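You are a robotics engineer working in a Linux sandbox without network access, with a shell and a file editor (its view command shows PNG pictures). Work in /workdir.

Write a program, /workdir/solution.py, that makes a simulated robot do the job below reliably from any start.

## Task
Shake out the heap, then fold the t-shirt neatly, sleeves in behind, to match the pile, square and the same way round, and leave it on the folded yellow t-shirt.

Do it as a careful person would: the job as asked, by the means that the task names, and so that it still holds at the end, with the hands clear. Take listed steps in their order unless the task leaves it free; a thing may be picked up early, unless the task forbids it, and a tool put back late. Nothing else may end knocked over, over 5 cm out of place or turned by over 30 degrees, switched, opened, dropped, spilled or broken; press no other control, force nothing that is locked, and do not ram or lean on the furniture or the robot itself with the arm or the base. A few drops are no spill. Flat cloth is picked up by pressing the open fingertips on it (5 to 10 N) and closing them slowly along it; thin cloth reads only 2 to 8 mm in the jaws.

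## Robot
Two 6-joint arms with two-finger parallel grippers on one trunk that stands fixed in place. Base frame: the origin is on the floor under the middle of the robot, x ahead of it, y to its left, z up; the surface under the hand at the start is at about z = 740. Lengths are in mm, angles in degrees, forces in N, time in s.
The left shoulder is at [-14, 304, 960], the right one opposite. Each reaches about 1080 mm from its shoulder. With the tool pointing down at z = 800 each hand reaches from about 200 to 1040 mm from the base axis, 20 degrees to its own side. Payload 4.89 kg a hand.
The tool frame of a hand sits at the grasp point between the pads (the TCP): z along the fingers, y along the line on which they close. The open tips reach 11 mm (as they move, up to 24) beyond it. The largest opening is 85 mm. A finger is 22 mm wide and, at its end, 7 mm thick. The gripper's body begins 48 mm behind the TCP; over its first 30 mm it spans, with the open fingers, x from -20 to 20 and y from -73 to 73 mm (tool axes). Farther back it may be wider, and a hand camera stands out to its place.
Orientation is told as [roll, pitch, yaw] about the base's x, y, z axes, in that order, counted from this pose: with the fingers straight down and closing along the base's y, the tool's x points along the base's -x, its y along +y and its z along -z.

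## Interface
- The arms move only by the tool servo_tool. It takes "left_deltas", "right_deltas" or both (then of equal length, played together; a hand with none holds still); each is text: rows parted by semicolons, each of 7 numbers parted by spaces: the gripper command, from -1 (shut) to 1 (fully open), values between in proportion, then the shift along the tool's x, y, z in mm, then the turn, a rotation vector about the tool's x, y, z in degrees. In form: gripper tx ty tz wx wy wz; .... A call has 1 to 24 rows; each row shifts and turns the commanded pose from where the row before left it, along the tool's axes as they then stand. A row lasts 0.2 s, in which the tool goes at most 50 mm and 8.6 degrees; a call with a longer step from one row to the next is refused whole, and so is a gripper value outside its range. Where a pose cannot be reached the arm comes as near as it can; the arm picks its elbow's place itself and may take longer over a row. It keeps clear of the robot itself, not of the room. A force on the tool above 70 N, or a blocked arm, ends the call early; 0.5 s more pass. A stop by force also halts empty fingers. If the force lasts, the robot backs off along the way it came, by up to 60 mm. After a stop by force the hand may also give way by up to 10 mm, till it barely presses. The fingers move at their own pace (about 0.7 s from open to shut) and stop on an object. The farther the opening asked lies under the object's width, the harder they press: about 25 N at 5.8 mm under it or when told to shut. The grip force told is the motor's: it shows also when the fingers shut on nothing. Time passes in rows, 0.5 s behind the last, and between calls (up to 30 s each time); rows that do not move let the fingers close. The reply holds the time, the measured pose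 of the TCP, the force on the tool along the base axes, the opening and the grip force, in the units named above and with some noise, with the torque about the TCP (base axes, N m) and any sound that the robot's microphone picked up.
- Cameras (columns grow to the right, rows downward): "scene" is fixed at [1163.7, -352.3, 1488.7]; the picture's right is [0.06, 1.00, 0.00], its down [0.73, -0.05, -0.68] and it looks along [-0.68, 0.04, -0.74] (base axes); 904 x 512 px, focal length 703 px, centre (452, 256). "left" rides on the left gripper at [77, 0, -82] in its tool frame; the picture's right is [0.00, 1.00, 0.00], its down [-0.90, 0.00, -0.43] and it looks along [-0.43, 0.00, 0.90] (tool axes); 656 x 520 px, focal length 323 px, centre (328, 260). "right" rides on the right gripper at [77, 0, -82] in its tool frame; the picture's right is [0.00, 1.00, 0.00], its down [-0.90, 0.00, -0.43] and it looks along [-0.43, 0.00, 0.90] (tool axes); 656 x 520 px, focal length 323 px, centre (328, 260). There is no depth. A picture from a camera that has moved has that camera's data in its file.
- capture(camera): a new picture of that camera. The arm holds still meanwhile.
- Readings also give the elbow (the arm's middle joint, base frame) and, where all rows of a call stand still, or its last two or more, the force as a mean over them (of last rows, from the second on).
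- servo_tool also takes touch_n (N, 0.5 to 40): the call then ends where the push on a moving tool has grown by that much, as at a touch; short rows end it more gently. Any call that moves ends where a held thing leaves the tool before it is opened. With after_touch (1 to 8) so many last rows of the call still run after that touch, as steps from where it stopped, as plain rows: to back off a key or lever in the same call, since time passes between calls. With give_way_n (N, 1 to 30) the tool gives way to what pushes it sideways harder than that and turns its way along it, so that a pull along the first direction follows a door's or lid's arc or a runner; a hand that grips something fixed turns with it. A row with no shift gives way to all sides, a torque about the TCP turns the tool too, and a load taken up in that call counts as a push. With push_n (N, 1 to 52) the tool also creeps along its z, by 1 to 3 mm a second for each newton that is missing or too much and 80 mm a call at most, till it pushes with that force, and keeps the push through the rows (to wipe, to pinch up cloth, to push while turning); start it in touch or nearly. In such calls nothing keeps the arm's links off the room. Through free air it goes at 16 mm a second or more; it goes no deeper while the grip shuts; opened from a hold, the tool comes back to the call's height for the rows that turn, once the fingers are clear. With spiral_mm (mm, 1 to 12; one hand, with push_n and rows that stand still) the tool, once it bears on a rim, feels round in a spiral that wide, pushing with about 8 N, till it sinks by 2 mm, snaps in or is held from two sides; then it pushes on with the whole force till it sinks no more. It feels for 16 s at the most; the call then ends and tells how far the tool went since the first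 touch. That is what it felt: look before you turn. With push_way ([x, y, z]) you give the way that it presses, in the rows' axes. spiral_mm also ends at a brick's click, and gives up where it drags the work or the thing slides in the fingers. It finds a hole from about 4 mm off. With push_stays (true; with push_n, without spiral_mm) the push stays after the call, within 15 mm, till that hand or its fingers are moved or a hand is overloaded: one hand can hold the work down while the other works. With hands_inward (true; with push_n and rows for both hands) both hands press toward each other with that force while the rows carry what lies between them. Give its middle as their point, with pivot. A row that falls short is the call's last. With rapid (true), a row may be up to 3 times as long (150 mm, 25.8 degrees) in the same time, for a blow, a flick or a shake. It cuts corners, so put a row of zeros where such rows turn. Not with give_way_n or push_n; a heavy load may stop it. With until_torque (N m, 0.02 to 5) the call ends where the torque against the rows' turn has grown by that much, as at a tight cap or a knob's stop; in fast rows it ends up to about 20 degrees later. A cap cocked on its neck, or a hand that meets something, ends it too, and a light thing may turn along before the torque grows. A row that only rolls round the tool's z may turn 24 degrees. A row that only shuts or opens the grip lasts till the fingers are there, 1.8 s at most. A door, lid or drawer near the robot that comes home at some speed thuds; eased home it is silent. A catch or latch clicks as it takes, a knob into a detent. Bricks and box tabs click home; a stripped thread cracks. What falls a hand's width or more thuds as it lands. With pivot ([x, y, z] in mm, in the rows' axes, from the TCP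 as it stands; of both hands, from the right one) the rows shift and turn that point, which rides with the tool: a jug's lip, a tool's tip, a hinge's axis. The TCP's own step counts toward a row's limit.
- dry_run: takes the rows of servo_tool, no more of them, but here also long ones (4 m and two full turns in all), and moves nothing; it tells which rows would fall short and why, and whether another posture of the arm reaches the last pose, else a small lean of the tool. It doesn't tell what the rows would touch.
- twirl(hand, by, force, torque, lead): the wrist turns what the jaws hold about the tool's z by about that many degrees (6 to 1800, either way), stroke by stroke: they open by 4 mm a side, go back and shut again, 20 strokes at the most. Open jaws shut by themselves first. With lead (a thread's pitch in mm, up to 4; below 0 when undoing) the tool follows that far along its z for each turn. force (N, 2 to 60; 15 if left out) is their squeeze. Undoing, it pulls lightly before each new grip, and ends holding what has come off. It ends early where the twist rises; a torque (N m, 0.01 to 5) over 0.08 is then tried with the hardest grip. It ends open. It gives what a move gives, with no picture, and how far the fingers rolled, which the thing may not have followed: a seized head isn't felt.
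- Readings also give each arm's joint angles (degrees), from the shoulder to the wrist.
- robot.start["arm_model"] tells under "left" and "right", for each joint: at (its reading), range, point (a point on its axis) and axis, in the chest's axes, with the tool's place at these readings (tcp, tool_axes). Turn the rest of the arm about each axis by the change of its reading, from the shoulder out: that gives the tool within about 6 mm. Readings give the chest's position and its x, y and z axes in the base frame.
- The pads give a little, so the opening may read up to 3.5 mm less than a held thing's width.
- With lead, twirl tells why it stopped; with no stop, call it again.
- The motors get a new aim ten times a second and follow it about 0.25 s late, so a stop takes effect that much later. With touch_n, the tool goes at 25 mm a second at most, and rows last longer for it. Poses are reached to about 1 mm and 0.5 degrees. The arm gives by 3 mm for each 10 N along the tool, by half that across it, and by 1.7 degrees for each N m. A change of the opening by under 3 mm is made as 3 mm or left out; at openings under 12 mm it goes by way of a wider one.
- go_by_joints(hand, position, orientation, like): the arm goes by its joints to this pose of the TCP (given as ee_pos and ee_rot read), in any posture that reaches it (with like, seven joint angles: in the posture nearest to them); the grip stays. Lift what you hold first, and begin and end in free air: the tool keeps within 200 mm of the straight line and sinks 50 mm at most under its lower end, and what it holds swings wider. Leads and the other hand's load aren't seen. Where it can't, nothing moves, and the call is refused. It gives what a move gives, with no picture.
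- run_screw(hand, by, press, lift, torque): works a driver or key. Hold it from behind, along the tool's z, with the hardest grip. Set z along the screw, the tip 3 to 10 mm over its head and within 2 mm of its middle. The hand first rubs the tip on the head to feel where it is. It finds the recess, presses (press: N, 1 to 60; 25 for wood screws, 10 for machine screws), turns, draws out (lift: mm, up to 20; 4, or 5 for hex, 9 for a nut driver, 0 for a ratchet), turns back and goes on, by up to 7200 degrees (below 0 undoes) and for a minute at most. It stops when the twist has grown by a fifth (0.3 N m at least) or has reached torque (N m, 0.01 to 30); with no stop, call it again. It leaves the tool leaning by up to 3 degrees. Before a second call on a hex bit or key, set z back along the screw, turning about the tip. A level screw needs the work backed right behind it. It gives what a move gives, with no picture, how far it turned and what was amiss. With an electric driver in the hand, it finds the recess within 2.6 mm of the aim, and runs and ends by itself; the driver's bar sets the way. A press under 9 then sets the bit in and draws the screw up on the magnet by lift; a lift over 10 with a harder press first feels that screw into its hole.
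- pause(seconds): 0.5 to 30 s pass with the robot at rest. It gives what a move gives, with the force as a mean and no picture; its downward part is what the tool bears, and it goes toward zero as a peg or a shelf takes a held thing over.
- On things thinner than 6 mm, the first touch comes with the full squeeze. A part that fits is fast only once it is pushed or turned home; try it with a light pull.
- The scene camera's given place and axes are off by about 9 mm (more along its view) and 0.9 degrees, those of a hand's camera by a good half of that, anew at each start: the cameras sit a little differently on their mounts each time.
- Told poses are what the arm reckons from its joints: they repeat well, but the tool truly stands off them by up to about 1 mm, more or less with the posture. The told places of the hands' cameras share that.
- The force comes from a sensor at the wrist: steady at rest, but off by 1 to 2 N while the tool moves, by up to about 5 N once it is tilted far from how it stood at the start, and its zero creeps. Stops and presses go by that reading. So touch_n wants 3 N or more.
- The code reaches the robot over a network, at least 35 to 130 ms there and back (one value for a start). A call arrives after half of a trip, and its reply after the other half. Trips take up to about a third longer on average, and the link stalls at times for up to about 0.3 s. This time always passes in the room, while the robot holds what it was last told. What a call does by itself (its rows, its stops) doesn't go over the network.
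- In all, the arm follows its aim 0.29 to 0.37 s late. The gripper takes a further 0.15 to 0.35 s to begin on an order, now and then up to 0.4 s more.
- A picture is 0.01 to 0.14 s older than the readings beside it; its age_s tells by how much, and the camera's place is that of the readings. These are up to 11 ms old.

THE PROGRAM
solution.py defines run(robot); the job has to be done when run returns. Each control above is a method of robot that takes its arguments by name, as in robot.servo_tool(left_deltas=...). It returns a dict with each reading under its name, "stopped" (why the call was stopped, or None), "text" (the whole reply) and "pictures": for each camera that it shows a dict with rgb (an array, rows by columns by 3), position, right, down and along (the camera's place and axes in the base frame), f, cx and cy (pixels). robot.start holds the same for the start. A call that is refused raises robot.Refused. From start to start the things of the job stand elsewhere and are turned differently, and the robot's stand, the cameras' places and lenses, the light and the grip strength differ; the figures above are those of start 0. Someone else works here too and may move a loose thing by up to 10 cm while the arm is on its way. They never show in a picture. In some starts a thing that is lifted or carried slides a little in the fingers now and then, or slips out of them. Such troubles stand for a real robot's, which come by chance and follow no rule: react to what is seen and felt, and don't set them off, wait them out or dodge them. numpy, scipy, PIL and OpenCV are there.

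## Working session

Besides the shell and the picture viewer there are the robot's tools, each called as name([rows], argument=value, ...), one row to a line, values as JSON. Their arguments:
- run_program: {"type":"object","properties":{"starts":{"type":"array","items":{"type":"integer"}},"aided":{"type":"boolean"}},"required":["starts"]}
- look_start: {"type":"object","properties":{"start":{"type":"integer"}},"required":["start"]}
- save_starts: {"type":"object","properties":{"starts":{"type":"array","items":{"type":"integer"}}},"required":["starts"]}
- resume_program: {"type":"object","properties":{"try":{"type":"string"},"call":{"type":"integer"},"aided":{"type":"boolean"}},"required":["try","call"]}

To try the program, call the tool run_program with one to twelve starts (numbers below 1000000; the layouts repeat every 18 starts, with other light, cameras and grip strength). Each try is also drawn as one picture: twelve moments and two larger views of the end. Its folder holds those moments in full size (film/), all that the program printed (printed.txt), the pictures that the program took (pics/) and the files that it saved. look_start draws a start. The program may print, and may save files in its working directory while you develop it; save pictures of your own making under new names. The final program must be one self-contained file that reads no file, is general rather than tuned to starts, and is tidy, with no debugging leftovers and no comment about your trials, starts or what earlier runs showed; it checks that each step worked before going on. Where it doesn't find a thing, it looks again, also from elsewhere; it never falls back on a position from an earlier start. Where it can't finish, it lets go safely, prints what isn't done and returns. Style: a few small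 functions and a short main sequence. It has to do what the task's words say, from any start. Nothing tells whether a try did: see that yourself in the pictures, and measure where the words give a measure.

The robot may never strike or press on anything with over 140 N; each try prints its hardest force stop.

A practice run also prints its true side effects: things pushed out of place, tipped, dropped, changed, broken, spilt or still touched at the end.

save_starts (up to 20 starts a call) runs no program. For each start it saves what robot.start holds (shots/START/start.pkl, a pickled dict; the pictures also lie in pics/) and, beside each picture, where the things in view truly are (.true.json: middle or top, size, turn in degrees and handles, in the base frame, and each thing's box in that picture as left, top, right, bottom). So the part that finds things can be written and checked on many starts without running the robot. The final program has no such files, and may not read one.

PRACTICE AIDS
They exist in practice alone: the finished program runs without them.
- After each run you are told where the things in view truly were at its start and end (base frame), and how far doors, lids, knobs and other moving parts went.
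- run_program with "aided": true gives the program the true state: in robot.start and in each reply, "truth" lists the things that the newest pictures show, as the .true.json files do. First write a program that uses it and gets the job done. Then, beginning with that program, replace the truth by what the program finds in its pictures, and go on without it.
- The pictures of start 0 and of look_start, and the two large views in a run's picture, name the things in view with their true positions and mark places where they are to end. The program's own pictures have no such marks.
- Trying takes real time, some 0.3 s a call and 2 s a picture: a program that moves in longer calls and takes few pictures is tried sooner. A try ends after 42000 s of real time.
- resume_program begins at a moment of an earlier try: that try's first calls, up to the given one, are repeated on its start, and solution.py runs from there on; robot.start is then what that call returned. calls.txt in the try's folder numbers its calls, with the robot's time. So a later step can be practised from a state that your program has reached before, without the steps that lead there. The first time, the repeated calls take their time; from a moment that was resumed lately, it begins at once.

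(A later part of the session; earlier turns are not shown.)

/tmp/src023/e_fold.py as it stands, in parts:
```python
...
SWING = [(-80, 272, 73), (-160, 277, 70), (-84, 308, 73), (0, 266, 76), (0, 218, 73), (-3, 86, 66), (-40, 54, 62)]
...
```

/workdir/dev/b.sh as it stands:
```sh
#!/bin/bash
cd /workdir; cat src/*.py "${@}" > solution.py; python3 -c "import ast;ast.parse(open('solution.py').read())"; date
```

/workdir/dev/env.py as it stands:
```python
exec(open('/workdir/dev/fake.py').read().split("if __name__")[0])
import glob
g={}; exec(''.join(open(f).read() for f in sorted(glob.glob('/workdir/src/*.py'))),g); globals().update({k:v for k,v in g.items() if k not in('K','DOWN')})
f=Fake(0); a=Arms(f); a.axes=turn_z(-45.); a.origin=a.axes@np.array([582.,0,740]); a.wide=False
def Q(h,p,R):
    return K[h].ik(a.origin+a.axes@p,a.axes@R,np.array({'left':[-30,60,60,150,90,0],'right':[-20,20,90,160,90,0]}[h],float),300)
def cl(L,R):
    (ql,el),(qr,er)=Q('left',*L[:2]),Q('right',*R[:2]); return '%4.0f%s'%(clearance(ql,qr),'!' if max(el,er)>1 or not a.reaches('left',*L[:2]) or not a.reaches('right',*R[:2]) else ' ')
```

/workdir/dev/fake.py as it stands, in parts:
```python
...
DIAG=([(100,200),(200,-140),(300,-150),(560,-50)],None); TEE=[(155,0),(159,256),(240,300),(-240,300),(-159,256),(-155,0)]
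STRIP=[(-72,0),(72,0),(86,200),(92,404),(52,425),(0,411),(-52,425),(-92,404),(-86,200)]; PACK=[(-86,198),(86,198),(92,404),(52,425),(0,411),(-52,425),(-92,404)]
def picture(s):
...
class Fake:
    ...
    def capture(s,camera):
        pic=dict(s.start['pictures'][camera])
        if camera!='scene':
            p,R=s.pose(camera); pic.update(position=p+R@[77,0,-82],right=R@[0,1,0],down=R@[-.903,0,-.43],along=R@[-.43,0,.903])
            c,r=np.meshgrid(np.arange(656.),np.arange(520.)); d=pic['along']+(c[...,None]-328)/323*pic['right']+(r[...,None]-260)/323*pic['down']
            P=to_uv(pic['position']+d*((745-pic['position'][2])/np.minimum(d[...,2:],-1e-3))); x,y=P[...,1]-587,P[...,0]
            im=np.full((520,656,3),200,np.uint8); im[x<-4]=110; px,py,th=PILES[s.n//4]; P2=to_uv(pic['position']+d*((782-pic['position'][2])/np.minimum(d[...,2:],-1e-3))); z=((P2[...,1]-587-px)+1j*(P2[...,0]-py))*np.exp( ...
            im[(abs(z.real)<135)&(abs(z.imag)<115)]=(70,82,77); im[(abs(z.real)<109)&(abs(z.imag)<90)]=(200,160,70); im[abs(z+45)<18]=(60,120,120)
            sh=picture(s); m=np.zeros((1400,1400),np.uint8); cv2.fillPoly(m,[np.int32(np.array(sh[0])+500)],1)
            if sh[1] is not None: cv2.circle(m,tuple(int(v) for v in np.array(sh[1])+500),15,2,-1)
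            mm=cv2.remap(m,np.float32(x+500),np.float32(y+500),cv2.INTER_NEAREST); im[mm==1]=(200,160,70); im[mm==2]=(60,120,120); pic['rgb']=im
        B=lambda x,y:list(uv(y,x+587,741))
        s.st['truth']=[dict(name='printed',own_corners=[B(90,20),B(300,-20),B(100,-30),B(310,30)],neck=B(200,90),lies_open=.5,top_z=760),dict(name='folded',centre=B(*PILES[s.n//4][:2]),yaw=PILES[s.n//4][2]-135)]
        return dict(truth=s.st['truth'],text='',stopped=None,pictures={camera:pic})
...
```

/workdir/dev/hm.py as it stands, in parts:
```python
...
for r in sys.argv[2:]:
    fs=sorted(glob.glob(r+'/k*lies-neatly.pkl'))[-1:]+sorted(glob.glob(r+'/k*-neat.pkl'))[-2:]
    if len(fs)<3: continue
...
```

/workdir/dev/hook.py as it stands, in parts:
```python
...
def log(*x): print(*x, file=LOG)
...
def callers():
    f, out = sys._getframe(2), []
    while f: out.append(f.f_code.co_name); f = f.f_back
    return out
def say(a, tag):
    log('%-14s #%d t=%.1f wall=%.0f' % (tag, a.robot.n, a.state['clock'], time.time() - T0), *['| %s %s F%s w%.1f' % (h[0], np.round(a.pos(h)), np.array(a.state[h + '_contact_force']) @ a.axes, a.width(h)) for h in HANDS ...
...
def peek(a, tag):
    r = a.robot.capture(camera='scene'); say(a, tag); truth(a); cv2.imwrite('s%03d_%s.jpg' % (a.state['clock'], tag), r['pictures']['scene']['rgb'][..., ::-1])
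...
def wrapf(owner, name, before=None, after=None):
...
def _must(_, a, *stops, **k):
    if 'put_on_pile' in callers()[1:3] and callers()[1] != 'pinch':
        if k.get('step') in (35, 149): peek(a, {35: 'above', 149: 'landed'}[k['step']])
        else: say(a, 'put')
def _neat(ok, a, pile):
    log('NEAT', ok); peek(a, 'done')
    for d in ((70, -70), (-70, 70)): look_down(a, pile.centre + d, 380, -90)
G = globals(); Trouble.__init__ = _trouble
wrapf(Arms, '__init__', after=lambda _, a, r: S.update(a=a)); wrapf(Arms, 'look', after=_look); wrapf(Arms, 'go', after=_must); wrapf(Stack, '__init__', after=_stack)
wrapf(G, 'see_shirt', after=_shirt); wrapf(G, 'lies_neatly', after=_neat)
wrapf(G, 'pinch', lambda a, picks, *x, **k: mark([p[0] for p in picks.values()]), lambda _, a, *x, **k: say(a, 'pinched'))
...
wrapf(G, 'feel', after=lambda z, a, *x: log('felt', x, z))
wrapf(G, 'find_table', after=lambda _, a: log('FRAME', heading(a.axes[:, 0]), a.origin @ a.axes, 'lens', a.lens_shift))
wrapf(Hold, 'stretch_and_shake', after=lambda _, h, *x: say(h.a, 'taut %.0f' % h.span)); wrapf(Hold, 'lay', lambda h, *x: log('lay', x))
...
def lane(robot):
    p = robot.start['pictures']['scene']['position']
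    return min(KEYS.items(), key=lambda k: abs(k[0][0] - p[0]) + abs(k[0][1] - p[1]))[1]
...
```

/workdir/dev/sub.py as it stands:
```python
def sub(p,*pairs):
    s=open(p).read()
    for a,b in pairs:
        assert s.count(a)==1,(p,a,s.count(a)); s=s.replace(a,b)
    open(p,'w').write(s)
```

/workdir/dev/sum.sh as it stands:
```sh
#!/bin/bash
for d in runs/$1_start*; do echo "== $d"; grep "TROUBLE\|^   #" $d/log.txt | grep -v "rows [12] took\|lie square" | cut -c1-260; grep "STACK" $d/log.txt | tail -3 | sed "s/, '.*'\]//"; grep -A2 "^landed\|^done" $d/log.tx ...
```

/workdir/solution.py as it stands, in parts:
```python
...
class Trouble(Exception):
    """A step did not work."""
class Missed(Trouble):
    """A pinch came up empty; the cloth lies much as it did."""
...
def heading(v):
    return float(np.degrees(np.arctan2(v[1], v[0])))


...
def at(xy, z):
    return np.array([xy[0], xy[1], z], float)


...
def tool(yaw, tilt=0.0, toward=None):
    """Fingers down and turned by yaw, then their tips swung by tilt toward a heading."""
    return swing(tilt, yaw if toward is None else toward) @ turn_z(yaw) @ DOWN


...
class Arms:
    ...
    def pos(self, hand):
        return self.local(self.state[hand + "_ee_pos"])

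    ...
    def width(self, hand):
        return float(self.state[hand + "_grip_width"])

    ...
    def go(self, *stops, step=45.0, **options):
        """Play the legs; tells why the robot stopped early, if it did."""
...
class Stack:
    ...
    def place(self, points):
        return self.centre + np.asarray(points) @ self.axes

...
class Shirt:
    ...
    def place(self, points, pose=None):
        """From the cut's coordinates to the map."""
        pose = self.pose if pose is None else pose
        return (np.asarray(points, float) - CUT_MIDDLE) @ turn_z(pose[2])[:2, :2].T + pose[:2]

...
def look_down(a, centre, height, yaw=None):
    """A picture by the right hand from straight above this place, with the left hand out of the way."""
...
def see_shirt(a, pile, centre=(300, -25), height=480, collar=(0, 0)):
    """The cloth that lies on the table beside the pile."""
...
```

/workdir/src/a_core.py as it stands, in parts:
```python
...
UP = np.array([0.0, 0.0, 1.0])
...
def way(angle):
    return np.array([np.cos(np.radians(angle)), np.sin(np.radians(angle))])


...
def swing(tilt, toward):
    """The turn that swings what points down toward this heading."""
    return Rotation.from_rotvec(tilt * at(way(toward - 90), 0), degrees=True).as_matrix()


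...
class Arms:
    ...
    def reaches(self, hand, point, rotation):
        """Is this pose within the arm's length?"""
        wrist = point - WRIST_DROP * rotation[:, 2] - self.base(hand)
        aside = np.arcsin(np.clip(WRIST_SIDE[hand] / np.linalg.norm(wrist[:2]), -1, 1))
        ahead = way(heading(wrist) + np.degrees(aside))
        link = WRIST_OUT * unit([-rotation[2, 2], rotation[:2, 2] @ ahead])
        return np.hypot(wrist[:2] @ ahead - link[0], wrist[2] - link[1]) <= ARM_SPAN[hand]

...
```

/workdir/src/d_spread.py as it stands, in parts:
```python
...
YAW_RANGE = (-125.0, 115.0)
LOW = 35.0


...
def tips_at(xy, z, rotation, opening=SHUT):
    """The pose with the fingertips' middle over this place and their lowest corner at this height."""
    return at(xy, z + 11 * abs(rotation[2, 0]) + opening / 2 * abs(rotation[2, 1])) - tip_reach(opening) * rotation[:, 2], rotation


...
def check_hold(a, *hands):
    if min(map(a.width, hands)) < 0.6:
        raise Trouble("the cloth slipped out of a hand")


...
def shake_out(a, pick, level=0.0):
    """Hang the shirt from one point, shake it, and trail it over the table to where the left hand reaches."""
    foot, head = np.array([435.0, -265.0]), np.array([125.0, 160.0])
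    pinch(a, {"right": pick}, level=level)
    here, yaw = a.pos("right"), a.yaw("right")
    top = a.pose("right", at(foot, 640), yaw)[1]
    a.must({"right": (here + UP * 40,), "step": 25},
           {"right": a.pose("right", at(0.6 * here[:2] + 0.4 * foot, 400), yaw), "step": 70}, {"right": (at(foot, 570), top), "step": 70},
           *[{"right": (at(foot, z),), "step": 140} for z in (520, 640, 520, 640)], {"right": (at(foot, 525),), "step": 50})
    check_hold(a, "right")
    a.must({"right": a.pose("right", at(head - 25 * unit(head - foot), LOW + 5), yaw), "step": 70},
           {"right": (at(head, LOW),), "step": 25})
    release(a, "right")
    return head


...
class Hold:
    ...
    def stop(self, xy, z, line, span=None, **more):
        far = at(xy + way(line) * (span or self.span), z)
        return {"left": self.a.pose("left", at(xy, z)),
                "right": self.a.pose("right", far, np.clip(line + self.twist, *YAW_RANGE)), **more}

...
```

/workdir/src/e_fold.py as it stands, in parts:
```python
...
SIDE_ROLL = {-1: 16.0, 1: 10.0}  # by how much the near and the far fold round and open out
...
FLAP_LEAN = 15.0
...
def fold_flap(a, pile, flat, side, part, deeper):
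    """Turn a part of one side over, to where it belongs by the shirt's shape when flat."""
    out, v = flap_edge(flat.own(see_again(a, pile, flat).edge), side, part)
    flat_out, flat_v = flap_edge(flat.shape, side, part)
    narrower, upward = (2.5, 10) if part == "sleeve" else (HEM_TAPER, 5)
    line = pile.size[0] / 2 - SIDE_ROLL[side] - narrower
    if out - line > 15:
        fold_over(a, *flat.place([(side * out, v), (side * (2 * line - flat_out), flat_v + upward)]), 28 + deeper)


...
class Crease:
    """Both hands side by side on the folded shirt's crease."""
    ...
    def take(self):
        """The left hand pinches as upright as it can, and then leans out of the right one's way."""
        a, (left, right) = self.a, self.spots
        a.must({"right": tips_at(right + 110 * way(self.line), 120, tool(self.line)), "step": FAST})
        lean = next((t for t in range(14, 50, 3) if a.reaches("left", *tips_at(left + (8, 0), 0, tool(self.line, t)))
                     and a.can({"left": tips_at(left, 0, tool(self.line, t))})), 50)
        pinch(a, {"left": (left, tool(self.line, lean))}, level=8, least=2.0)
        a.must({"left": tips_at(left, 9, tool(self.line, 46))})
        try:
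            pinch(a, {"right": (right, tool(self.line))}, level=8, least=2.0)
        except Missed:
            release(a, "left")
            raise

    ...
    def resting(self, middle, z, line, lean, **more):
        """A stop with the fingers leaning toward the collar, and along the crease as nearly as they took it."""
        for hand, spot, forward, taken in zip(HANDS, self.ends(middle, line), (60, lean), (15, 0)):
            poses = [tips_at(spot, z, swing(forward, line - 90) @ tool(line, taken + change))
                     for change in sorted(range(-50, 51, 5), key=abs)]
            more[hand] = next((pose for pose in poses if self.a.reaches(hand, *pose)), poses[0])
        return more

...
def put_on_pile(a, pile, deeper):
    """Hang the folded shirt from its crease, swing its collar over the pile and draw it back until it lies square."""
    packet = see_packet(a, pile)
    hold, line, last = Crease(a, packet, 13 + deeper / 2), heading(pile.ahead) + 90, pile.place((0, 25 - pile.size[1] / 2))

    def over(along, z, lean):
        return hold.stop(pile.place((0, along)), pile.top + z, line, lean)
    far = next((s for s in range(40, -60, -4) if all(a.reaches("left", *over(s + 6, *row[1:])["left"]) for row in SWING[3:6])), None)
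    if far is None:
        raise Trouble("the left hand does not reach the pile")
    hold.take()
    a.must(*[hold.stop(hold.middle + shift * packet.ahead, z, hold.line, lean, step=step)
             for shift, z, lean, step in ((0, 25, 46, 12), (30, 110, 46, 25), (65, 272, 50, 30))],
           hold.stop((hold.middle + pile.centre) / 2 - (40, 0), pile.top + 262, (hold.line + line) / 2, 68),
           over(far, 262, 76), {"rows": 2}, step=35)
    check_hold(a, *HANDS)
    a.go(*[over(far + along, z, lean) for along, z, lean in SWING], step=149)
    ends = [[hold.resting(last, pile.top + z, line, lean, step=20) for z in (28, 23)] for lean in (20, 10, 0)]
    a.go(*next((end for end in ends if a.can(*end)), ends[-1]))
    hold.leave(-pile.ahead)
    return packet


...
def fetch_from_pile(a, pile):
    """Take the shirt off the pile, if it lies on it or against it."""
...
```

```bash
cd /workdir && python3 - <<'E'
exec(open('dev/sub.py').read())
sub('src/e_fold.py',
('''    check_hold(a, "right")
    a.go({"right": (None, None, 22.0)})
    a.go({"right": (a.pos("right") + at(ahead * 30, 0),), "step": 15}, {"right": (a.pos("right") + at(ahead * 42, 60),)})
''','''    slipped = a.width("right") < EMPTY
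    a.go({"right": (None, None, 22.0)})
    a.go({"right": (a.pos("right") + at(ahead * 30, 0),), "step": 15}, {"right": (a.pos("right") + at(ahead * 42, 60),)})
    if slipped:
        raise Missed("the flap slipped out of the hand")
'''),('if out - line > 15:','if out - line > 35:'))
sub('src/d_spread.py',('LOW = 35.0\n','LOW = 35.0   # the height at which cloth is trailed and let go\nEMPTY = 0.6  # jaws that read less hold nothing\n'),('< 0.6:','< EMPTY:'))
sub('dev/hook.py',("wrapf(G, 'lies_neatly', after=_neat)","wrapf(G, 'flaws', after=_neat)"),
("def _neat(ok, a, pile):\n    log('NEAT', ok); peek(a, 'done')","def _neat(ok, a, pile, packet):\n    log('FLAWS', ok); peek(a, 'done')"),
("look_down(a, pile.centre + d, 380, -90)\n","look_down(a, pile.centre + d, 380, -90)\n    extra(a, pile)\ndef extra(a, pile): pass\n"),
("        else: say(a, 'put')\n","        elif len(stops) == 2 and 'left' in stops[0]: peek(a, 'rest')\n    if 'leave' in callers()[1:3] and 'left' in stops[0] and len(stops) == 2: peek(a, 'leftout')\n"),
("wrapf(G, 'find_table'","wrapf(G, 'find_pile'"))
sub('dev/hm.py',('lies-neatly','flaws'))
open('dev/b.sh','w').write('''#!/bin/bash
cd /workdir; cat src/*.py "${@}" > solution.py
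if [[ "$*" == *v1.py* ]]; then sed -i 's/raise Trouble("the sides are not/log("WOULD the sides are not/; s/raise Trouble("the fold does not/log("WOULD the fold does not/' solution.py; fi
python3 -c "import ast;ast.parse(open('solution.py').read())"; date
''')
open('dev/sum.sh','w').write('''#!/bin/bash
for d in $(ls -dv runs/$1_start*); do echo "== $d $(grep VARIANT $d/log.txt)"; grep "TROUBLE\\|WOULD\\|^   #" $d/log.txt | grep -v "rows [12] took" | cut -c1-230; (grep "STACK.*fold_in_half" $d/log.txt | tail -1; grep "STACK.*\\(see_packet\\|flaws\\)" $d/log.txt) | sed "s/STACK .*'\\]//"; grep -A2 "^rest\\|^leftout\\|^done\\|^patted" $d/log.txt | grep ONPILE | sed 's/.*neck/   neck/'; done
''')
open('dev/v1.py','w').write('''def extra(a, pile):
    if a.state['clock'] > 400: return
    R = tool(heading(pile.ahead))
    for v in (20, -15, -50):
        P = lambda z: tips_at(pile.place((0, v)), pile.top + z, R, 75)
        a.go({'right': (*P(55), 75.0)}, step=70); a.go({'right': P(12)}, step=8, touch_n=4); say(a, 'pat'); a.go({'right': P(60)})
    look_down(a, pile.centre, 400, -90); peek(a, 'patted')
    if S['lane'] % 3 == 0: fetch_from_pile(a, pile); peek(a, 'fetched'); see_shirt(a, pile)
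def setup(robot):
    global ATTEMPTS, HEM_PINCH, SIDE_ROLL, FLAP_LEAN
    ATTEMPTS, n = 1, lane(robot); n = S['lane'] = n if n < 6 else n - 6
    HEM_PINCH = [50, 72][n % 2]; FLAP_LEAN = [15, 32][n // 2 % 2]
    if n // 4 == 1 or n in (9, 10): SIDE_ROLL = {1: 10.0, -1: 16.0}
    log('VARIANT', HEM_PINCH, FLAP_LEAN, list(SIDE_ROLL))
''')
E
sed -i 's/PACK=\[(-86,198),(86,198)/PACK=[(-86,190),(86,190)/; s/tuple(int(v) for v in np.array(sh\[1\])+500),15/tuple(int(v) for v in np.array(sh[1])+500),20/' dev/fake.py
dev/b.sh dev/hook.py dev/v1.py; python3 dev/fake.py 8 12 13 14; cut -c1-200 /tmp/fk/log.txt | tail -50; grep FRAME /tmp/fk/log.txt
```

```text
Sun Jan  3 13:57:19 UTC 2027
== 8
  !! CLEAR -10 L[ 86. 290.  92.] R[ 75. 368. 103.]
  !! CLEAR -13 L[ 86. 290.  91.] R[ 75. 368.  98.]
  !! CLEAR -10 L[  7. 261. 126.] R[ -5. 339. 137.]
  !! CLEAR -10 L[  7. 261. 126.] R[ -5. 339. 137.]
The t-shirt is not neatly folded on the pile: its collar is out of place
== 12
  !! CLEAR -10 L[167. 325.  95.] R[155. 404. 106.]
  !! CLEAR -13 L[167. 325.  94.] R[155. 404. 101.]
  !! CLEAR -10 L[ 87. 296. 129.] R[ 75. 374. 140.]
  !! CLEAR -10 L[ 87. 296. 129.] R[ 75. 374. 140.]
The t-shirt is not neatly folded on the pile: its collar is out of place
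== 13
  !! CLEAR -10 L[166. 325.  92.] R[155. 404. 103.]
  !! CLEAR -13 L[166. 325.  91.] R[155. 404.  98.]
  !! CLEAR -10 L[ 87. 296. 126.] R[ 75. 374. 137.]
  !! CLEAR -10 L[ 87. 296. 126.] R[ 75. 374. 137.]
The t-shirt is not neatly folded on the pile: its collar is out of place
== 14
The t-shirt is not neatly folded on the pile: the left hand does not reach the t-shirt
look spread    #35 t=41.6 wall=23 | l [-130.  200.  260.] F[0. 0. 0.] w85.0 | r [300. -87. 480.] F[0. 0. 0.] w85.0
      TRUE hem [[91.0, 19.0, -1.0], [301.0, -22.0, -1.0]] slv [[101.0, -31.0, -1.0], [311.0, 28.0, -1.0]] neck [201.0, 89.0, -1.0] open 0.5 top 18
SHIRT A35 hem0.0 side0.0 top0.72    
pinched        #40 t=47.2 wall=24 | l [122. 164.  19.] F[0. 0. 0.] w3.0 | r [ 380. -218.   21.] F[0. 0. 0.] w3.0
taut 537       #43 t=54.2 wall=24 | l [ 25.  40. 430.] F[0. 0. 0.] w3.0 | r [ 499. -212.  430.] F[0. 0. 0.] w3.0
lay ((-10, -80), (92, np.float64(195.0)), 355)
look spread    #49 t=61.8 wall=24 | l [-130.  200.  260.] F[0. 0. 0.] w85.0 | r [300. -87. 480.] F[0. 0. 0.] w85.0
      TRUE hem [[91.0, 19.0, -1.0], [301.0, -22.0, -1.0]] slv [[101.0, -31.0, -1.0], [311.0, 28.0, -1.0]] neck [201.0, 89.0, -1.0] open 0.5 top 18
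look spread    #51 t=63.0 wall=24 | l [-130.  200.  260.] F[0. 0. 0.] w85.0 | r [200.  38. 480.] F[0. 0. 0.] w85.0
      TRUE hem [[91.0, 19.0, -1.0], [301.0, -22.0, -1.0]] slv [[101.0, -31.0, -1.0], [311.0, 28.0, -1.0]] neck [201.0, 89.0, -1.0] open 0.5 top 18
SHIRT A98 hem1.0 side1.0 top0.00  HEM  
pinched        #56 t=68.6 wall=24 | l [ 77. -72.  18.] F[0. 0. 0.] w3.0 | r [ 328. -224.   21.] F[0. 0. 0.] w3.0
taut 310       #59 t=75.6 wall=24 | l [100. 190. 470.] F[0. 0. 0.] w3.0 | r [407. 147. 470.] F[0. 0. 0.] w3.0
lay ((114, 290), (64, -160), 425)
look spread    #65 t=83.0 wall=24 | l [-130.  200.  260.] F[0. 0. 0.] w85.0 | r [300. -87. 480.] F[0. 0. 0.] w85.0
      TRUE hem [[91.0, 19.0, -1.0], [301.0, -22.0, -1.0]] slv [[101.0, -31.0, -1.0], [311.0, 28.0, -1.0]] neck [201.0, 89.0, -1.0] open 0.5 top 18
SHIRT A136 hem1.0 side1.0 top1.00  HEM NECK FLAT
look fold      #67 t=84.0 wall=25 | l [-130.  200.  260.] F[0. 0. 0.] w85.0 | r [252. -71. 430.] F[0. 0. 0.] w85.0
      TRUE hem [[91.0, 19.0, -1.0], [301.0, -22.0, -1.0]] slv [[101.0, -31.0, -1.0], [311.0, 28.0, -1.0]] neck [201.0, 89.0, -1.0] open 0.5 top 18
SHIRT A136 hem1.0 side1.0 top1.00  HEM NECK FLAT
look fold_flap #69 t=85.0 wall=25 | l [-130.  200.  260.] F[0. 0. 0.] w85.0 | r [251. -71. 430.] F[0. 0. 0.] w85.0
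      TRUE hem [[91.0, 19.0, -1.0], [301.0, -22.0, -1.0]] slv [[101.0, -31.0, -1.0], [311.0, 28.0, -1.0]] neck [201.0, 89.0, -1.0] open 0.5 top 18
pose [251.4  -8.1 351.8] widths [[-155.0, 156.0], [-156.0, 157.0], [-157.0, 158.0], [-201.0, 201.0], [-145.0, 145.0]]
pinched        #72 t=89.0 wall=25 | l [-130.  200.  260.] F[0. 0. 0.] w85.0 | r [ 373. -197.   22.] F[0. 0. 0.] w3.0
look fold_flap #77 t=95.2 wall=25 | l [-130.  200.  260.] F[0. 0. 0.] w85.0 | r [251. -70. 430.] F[0. 0. 0.] w85.0
      TRUE hem [[91.0, 19.0, -1.0], [301.0, -22.0, -1.0]] slv [[101.0, -31.0, -1.0], [311.0, 28.0, -1.0]] neck [201.0, 89.0, -1.0] open 0.5 top 18
pose [251.4  -8.2 351.8] widths [[-155.0, 155.0], [-157.0, 157.0], [-157.0, 159.0], [-201.0, 201.0], [-145.0, 144.0]]
pinched        #80 t=99.4 wall=25 | l [-130.  200.  260.] F[0. 0. 0.] w85.0 | r [451.  42.  22.] F[0. 0. 0.] w3.0
look fold_flap #85 t=105.6 wall=25 | l [-130.  200.  260.] F[0. 0. 0.] w85.0 | r [251. -70. 430.] F[0. 0. 0.] w85.0
      TRUE hem [[91.0, 19.0, -1.0], [301.0, -22.0, -1.0]] slv [[101.0, -31.0, -1.0], [311.0, 28.0, -1.0]] neck [201.0, 89.0, -1.0] open 0.5 top 18
pose [251.2  -8.1 351.8] widths [[-155.0, 156.0], [-156.0, 157.0], [-157.0, 159.0], [-201.0, 201.0], [-145.0, 144.0]]
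pinched        #88 t=109.6 wall=26 | l [-130.  200.  260.] F[0. 0. 0.] w85.0 | r [  83. -158.   22.] F[0. 0. 0.] w3.0
look fold_flap #93 t=115.8 wall=26 | l [-130.  200.  260.] F[0. 0. 0.] w85.0 | r [251. -70. 430.] F[0. 0. 0.] w85.0
      TRUE hem [[91.0, 19.0, -1.0], [301.0, -22.0, -1.0]] slv [[101.0, -31.0, -1.0], [311.0, 28.0, -1.0]] neck [201.0, 89.0, -1.0] open 0.5 top 18
pose [251.2  -8.  351.8] widths [[-155.0, 156.0], [-156.0, 157.0], [-157.0, 159.0], [-201.0, 200.0], [-145.0, 144.0]]
pinched        #96 t=120.0 wall=26 | l [-130.  200.  260.] F[0. 0. 0.] w85.0 | r [73. 96. 22.] F[0. 0. 0.] w3.0
look slide_nearer #101 t=126.2 wall=26 | l [-130.  200.  260.] F[0. 0. 0.] w85.0 | r [175. -62. 430.] F[0. 0. 0.] w85.0
      TRUE hem [[91.0, 19.0, -1.0], [301.0, -22.0, -1.0]] slv [[101.0, -31.0, -1.0], [311.0, 28.0, -1.0]] neck [201.0, 89.0, -1.0] open 0.5 top 18
STACK ['see_folded', 'slide_nearer', 'until_gripped'] [249.6 -16.6] 81.9 [172.1 424. ] out 7 print 0.0  W [-74  74] [-79  80] [-86  86] [-87  89] [-90  92]
pinched        #104 t=130.2 wall=26 | l [-130.  200.  260.] F[0. 0. 0.] w85.0 | r [189. 108.  21.] F[0. 0. 0.] w3.0
look slide_nearer #109 t=135.0 wall=26 | l [-130.  200.  260.] F[0. 0. 0.] w85.0 | r [175. -62. 430.] F[0. 0. 0.] w85.0
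      TRUE hem [[91.0, 19.0, -1.0], [301.0, -22.0, -1.0]] slv [[101.0, -31.0, -1.0], [311.0, 28.0, -1.0]] neck [201.0, 89.0, -1.0] open 0.5 top 18
STACK ['see_folded', 'slide_nearer', 'until_gripped'] [249.6 -16.6] 81.9 [172.1 424. ] out 7 print 0.0  W [-74  74] [-79  80] [-86  86] [-87  89] [-90  92]
pinched        #112 t=139.0 wall=27 | l [-130.  200.  260.] F[0. 0. 0.] w85.0 | r [189. 108.  21.] F[0. 0. 0.] w3.0
look slide_nearer #117 t=143.8 wall=27 | l [-130.  200.  260.] F[0. 0. 0.] w85.0 | r [175. -62. 430.] F[0. 0. 0.] w85.0
      TRUE hem [[91.0, 19.0, -1.0], [301.0, -22.0, -1.0]] slv [[101.0, -31.0, -1.0], [311.0, 28.0, -1.0]] neck [201.0, 89.0, -1.0] open 0.5 top 18
STACK ['see_folded', 'slide_nearer', 'until_gripped'] [249.6 -16.6] 81.9 [172.1 424. ] out 7 print 0.0  W [-74  74] [-79  80] [-86  86] [-87  89] [-90  92]
pinched        #120 t=147.8 wall=27 | l [-130.  200.  260.] F[0. 0. 0.] w85.0 | r [189. 108.  21.] F[0. 0. 0.] w3.0
TROUBLE Trouble the left hand does not reach the t-shirt ['fold', 'attempt', 'keep_trying', 'run']
trouble        #123 t=151.0 wall=27 | l [-130.  200.  260.] F[0. 0. 0.] w85.0 | r [140. 108. 105.] F[0. 0. 0.] w40.0
FRAME -44.9 [586.    0.  742.3] lens [-0.8 -0.7 -0.1]
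FRAME -44.9 [586.    0.  742.3] lens [-0.7 -0.4 -2.3]
FRAME -44.9 [586.    0.  742.3] lens [-0.8 -0.9  0.2]
FRAME -44.9 [586.    0.  742.3] lens [-0.7 -0.9  0.3]
```

```bash
cd /workdir && cat dev/coll.py | head -40; grep -h "DRY" runs/023_start{6,12,14,10}/log.txt | cut -c1-250; cat > /tmp/c1.py <<'E'
exec(open('/workdir/dev/env.py').read())
def campts(p,R):
    C=np.array([[0,1,0],[-.903,0,-.43],[-.43,0,.903]]); g=np.array([(x,y,z) for x in np.linspace(-21,21,5) for y in np.linspace(-21,21,5) for z in (-25,-12,0)])
    return p+(np.array([77,0,-82])+g@C)@R.T
def gap(L,R,op=0):
    q=(campts(*R)-L[0])@L[1]; pts=[]
    for z in np.arange(-200,24,3.):
        hy=np.interp(z,(-100,-80,-48,-20,24),(40,63+op/8.5,63+op/8.5,25+op/2,7+op/2)); hx=np.interp(z,(-90,-78,-20,0),(40,20,20,11))
        pts.append(np.linalg.norm(np.maximum(abs(q-(0,0,z))-(hx,hy,0),0),axis=1).min())
    return min(pts)
class P: pass
for c,th in [((236,397),-23),((236,416),-12),((214,408),-16),((181,390),-6),((222,400),6),((200,391),14),((222,392),21),((175,359),-13)]:
    h=Crease.__new__(Crease); h.a=a; h.span=71; c=np.array(c,float); line=th+90
    over=lambda s,z,l:h.stop(c+s*way(th),50+z,line,l)
    far=next(s for s in range(40,-60,-4) if all(a.reaches('left',*over(s+6,*r[1:])['left']) for r in SWING[3:6]))
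    print(c,th,'far',far,'swing',[round(gap(s['left'],s['right'])) for s in [over(far+x,z,l) for x,z,l in SWING]],end=' rest ')
    for lean in (20,10,0):
        s=h.resting(c-87*way(th),73,line,lean); d=s['left'][1][:,2]; print('| %d: gap %.0f open %.0f lat %.0f'%(lean,gap(s['left'],s['right']),gap((s['left'][0]+4*UP,s['left'][1]),s['right'],38),np.degrees(np.arcsin(d[:2]@way(line)))),cl(s['left'],s['right']),end='')
    print()
E
python3 /tmp/c1.py
```

```text
exec(open('/workdir/dev/kin.py').read())
AX=Rot.from_euler('z',-45,degrees=True).as_matrix(); OR=AX@np.array([587,0,741.])
def segd(a,b,c,d):
    s=np.linspace(0,1,12)[:,None]; P=a+(b-a)*s; v=d-c; t=np.clip((P-c)@v/max(v@v,1e-9),0,1)[:,None]; return np.linalg.norm(P-c-t*v,axis=1).min()
def caps(h,q):
    p,R,P,A=K[h].fk(q); e=P[2]-A[1]*(A[1]@(P[2]-P[3]))
    cam=p+R@[77,0,-92]
    return [(P[0],P[1]),(P[1],P[2]),(P[2],e),(e,P[3]),(P[3],P[4]),(P[4],P[5]),(P[5],p-R[:,2]*110),(p-R[:,2]*110,p),(p-R[:,2]*70+R[:,1]*45,p-R[:,2]*70-R[:,1]*45),(cam,cam)]
NAMES='shoulder upper elbow fore w1 w2 w3 fingers knuckles cam'.split()
def dists(ql,qr):
    L,Rr=caps('left',ql),caps('right',qr); return np.array([[segd(*a,*b) for b in Rr] for a in L[2:]])
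CV=np.load('/workdir/dev/coll.npy')
def clearance(ql,qr):
    c=caps('left',ql); LP=np.array([c[3][0]*.3+c[3][1]*.7,c[4][0],c[5][0],c[6][0],c[6][1],c[8][0],c[8][1],c[7][1],c[9][0]])
    p,R,P,A=K['right'].fk(qr); u=(P[2]-P[1])/np.linalg.norm(P[2]-P[1]); loc=(LP-P[1])@np.array([u,A[1],np.cross(u,A[1])]).T; v=CV; rl=v[:9]
    d=[(np.linalg.norm(loc-v[9+4*k:12+4*k],axis=1)-v[12+4*k]-rl).min() for k in range(3)]
    t=np.clip(loc[:,0],0,425); d.append((np.sqrt((loc[:,0]-t)**2+(loc[:,1]-v[21])**2+loc[:,2]**2)-v[22]-rl).min())
    r=np.array([70,65,65,50,50,50,45,15,30,30.]); R=caps('right',qr)
    d.append(min(segd(*c[i],*R[j])-r[i]-r[j] for i in range(4,10) for j in range(3,10)))
    return min(d)
[236. 397.] -23 far 24 swing [9, 7, 6, 11, 11, 8, 7] rest | 20: gap 0 open 0 lat 15  -26 | 10: gap 1 open 0 lat 15  -10 | 0: gap 10 open 4 lat 15    7 
[236. 416.] -12 far 12 swing [8, 9, 4, 4, 7, 6, 5] rest | 20: gap 0 open 0 lat 15  -26 | 10: gap 1 open 0 lat 15  -10 | 0: gap 10 open 4 lat 15    7 
[214. 408.] -16 far 40 swing [11, 10, 7, 8, 11, 10, 8] rest | 20: gap 0 open 0 lat 15  -26 | 10: gap 1 open 0 lat 15  -10 | 0: gap 10 open 4 lat 15    7 
[181. 390.] -6 far 40 swing [20, 21, 15, 14, 17, 15, 9] rest | 20: gap 0 open 0 lat 15  -26 | 10: gap 1 open 0 lat 15  -10 | 0: gap 10 open 4 lat 15    7 
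[222. 400.] 6 far 4 swing [25, 27, 19, 14, 18, 20, 14] rest | 20: gap 0 open 0 lat 15  -26 | 10: gap 1 open 0 lat 15  -10 | 0: gap 10 open 4 lat 15    7 
[200. 391.] 14 far 24 swing [31, 30, 28, 21, 22, 22, 16] rest | 20: gap 0 open 0 lat 15  -26 | 10: gap 1 open 0 lat 15  -10 | 0: gap 10 open 4 lat 15    7 
[222. 392.] 21 far -4 swing [36, 32, 34, 26, 30, 25, 18] rest | 20: gap 0 open 0 lat 15  -26 | 10: gap 1 open 0 lat 15  -10 | 0: gap 10 open 4 lat 15    6 
[175. 359.] -13 far 40 swing [27, 21, 22, 26, 27, 16, 10] rest | 20: gap 0 open 0 lat 15  -26 | 10: gap 1 open 0 lat 15  -10 | 0: gap 10 open 4 lat 15    7 
```

```bash
cd /workdir && cat > /tmp/c2.py <<'E'
exec(open('/tmp/c1.py').read().split('class P')[0])
c=np.array([222.,400]); th=6; line=96
for fw in (20,12,0):
  for lat in (0,-8,-14,-20):
    l,r=[c-87*way(th)+s*35.5*way(line) for s in (-1,1)]
    L=tips_at(l,73,swing(60,th)@tool(line,15)); R=tips_at(r,73,swing(fw,th)@tool(line,lat))
    print(fw,lat,'gap %.0f open %.0f'%(gap(L,R),gap((L[0]+4*UP,L[1]),R,38)),'out',[round(gap((L[0]+at(-b*way(th),u),L[1]),R,38)) for b,u in ((40,10),(85,39))],cl(L,R))
for lat in (0,-8): 
    L=tips_at((125,110),9,tool(0,46)); R=tips_at((191,110),3,tool(0,lat),45); print('pick',lat,gap(L,R),cl(L,R))
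E
python3 /tmp/c2.py
```

```text
20 0 gap 0 open 0 out [4, 28]  -26 
20 -8 gap 1 open 0 out [7, 32]   -9 
20 -14 gap 6 open 1 out [10, 36]    4 
20 -20 gap 15 open 13 out [17, 40]   18 
12 0 gap 0 open 0 out [18, 43]  -14 
12 -8 gap 5 open 0 out [23, 47]    1 
12 -14 gap 13 open 6 out [26, 52]   13 
12 -20 gap 26 open 21 out [31, 57]   25 
0 0 gap 10 open 4 out [38, 62]    7 
0 -8 gap 22 open 14 out [46, 69]   18 
0 -14 gap 29 open 22 out [51, 75]   29 
0 -20 gap 39 open 32 out [56, 82]   40!
pick 0 14.454338851455129    7 
pick -8 33.80720447261534   27 
```

```bash
cd /workdir && python3 - <<'E'
exec(open('dev/sub.py').read())
sub('src/e_fold.py',('(60, lean), (15, 0))','(60, lean), (15, -16))'),('for lean in (20, 10, 0)]','for lean in (13, 0)]'),
('(right, tool(self.line))}','(right, tool(self.line, -7))}'),('tips_at(left, 9, tool(self.line, 46))','tips_at(left, 9, tool(self.line, max(lean, 44)))'))
E
dev/b.sh dev/hook.py dev/v1.py; python3 dev/fake.py 4 8 12; grep -v TRUE /tmp/fk/log.txt | cut -c1-200 | tail -22
```

```text
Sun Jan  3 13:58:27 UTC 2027
== 4
The t-shirt is not neatly folded on the pile: its collar is out of place
== 8
The t-shirt is not neatly folded on the pile: its collar is out of place
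== 12
The t-shirt is not neatly folded on the pile: its collar is out of place
landed         #136 t=175.4 wall=19 | l [172. 334. 119.] F[0. 0. 0.] w3.0 | r [168. 406. 131.] F[0. 0. 0.] w3.0
rest           #139 t=176.8 wall=19 | l [168. 324.  89.] F[0. 0. 0.] w3.0 | r [154. 408. 101.] F[0. 0. 0.] w3.0
rest           #142 t=179.2 wall=19 | l [ 88. 295. 128.] F[0. 0. 0.] w38.0 | r [154. 408. 101.] F[0. 0. 0.] w3.0
leftout        #143 t=179.2 wall=19 | l [ 88. 295. 128.] F[0. 0. 0.] w38.0 | r [154. 408. 101.] F[0. 0. 0.] w3.0
look flaws     #147 t=184.8 wall=19 | l [-130.  200.  260.] F[0. 0. 0.] w85.0 | r [252. 337. 400.] F[0. 0. 0.] w85.0
STACK ['see_pile', 'flaws', 'hooked'] [251.9 398.8] 19.9 [172.2 209.2] out 1 print 888.0 [ -0.  -43.3] W [-86  86] [-86  86] [-86  86] [-86  86] [-86  86]
FLAWS ['its collar is out of place']
done           #148 t=184.8 wall=19 | l [-130.  200.  260.] F[0. 0. 0.] w85.0 | r [252. 337. 400.] F[0. 0. 0.] w85.0
look _neat     #150 t=186.0 wall=19 | l [-130.  200.  260.] F[0. 0. 0.] w85.0 | r [322. 267. 380.] F[0. 0. 0.] w85.0
look _neat     #152 t=187.2 wall=19 | l [-130.  200.  260.] F[0. 0. 0.] w85.0 | r [182. 407. 380.] F[0. 0. 0.] w85.0
pat            #154 t=191.6 wall=19 | l [-130.  200.  260.] F[0. 0. 0.] w85.0 | r [271. 406.  79.] F[0. 0. 0.] w75.0
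pat            #157 t=195.2 wall=19 | l [-130.  200.  260.] F[0. 0. 0.] w85.0 | r [238. 394.  79.] F[0. 0. 0.] w75.0
pat            #160 t=198.8 wall=19 | l [-130.  200.  260.] F[0. 0. 0.] w85.0 | r [205. 382.  79.] F[0. 0. 0.] w75.0
look extra     #163 t=202.0 wall=19 | l [-130.  200.  260.] F[0. 0. 0.] w85.0 | r [252. 337. 400.] F[0. 0. 0.] w85.0
patted         #164 t=202.0 wall=19 | l [-130.  200.  260.] F[0. 0. 0.] w85.0 | r [252. 337. 400.] F[0. 0. 0.] w85.0
look fetch_from_pile #166 t=203.0 wall=19 | l [-130.  200.  260.] F[0. 0. 0.] w85.0 | r [252. 337. 400.] F[0. 0. 0.] w85.0
STACK ['see_pile', 'fetch_from_pile', 'extra'] [252.  398.9] 19.9 [179.4 217.8] out 1 print 948.0 [  0.  -45.2] W [-90  90] [-90  90] [-90  90] [-90  90] [-90  90]
felt (array([244., 396.]), np.float64(107.60403122850887), -10) 48.80311969331031
fetched        #170 t=208.8 wall=19 | l [-130.  200.  260.] F[0. 0. 0.] w85.0 | r [244. 396. 192.] F[0. 0. 0.] w85.0
look extra     #172 t=210.8 wall=19 | l [-130.  200.  260.] F[0. 0. 0.] w85.0 | r [300. -87. 480.] F[0. 0. 0.] w85.0
TROUBLE Trouble its collar is out of place ['attempt', 'keep_trying', 'run', 'run']
trouble        #172 t=210.8 wall=20 | l [-130.  200.  260.] F[0. 0. 0.] w85.0 | r [300. -87. 480.] F[0. 0. 0.] w85.0
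```

```bash
cd /workdir && sed -i "s/elif len(stops) == 2 and 'left' in stops\[0\]: peek(a, 'rest')/elif len(stops) == 2 and callers()[1] == 'put_on_pile': peek(a, 'rest')/" dev/hook.py && dev/b.sh dev/hook.py dev/v1.py && python3 dev/fake.py 8 && grep -c "^rest" /tmp/fk/log.txt
```

```text
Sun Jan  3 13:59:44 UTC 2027
== 8
The t-shirt is not neatly folded on the pile: its collar is out of place
1
```

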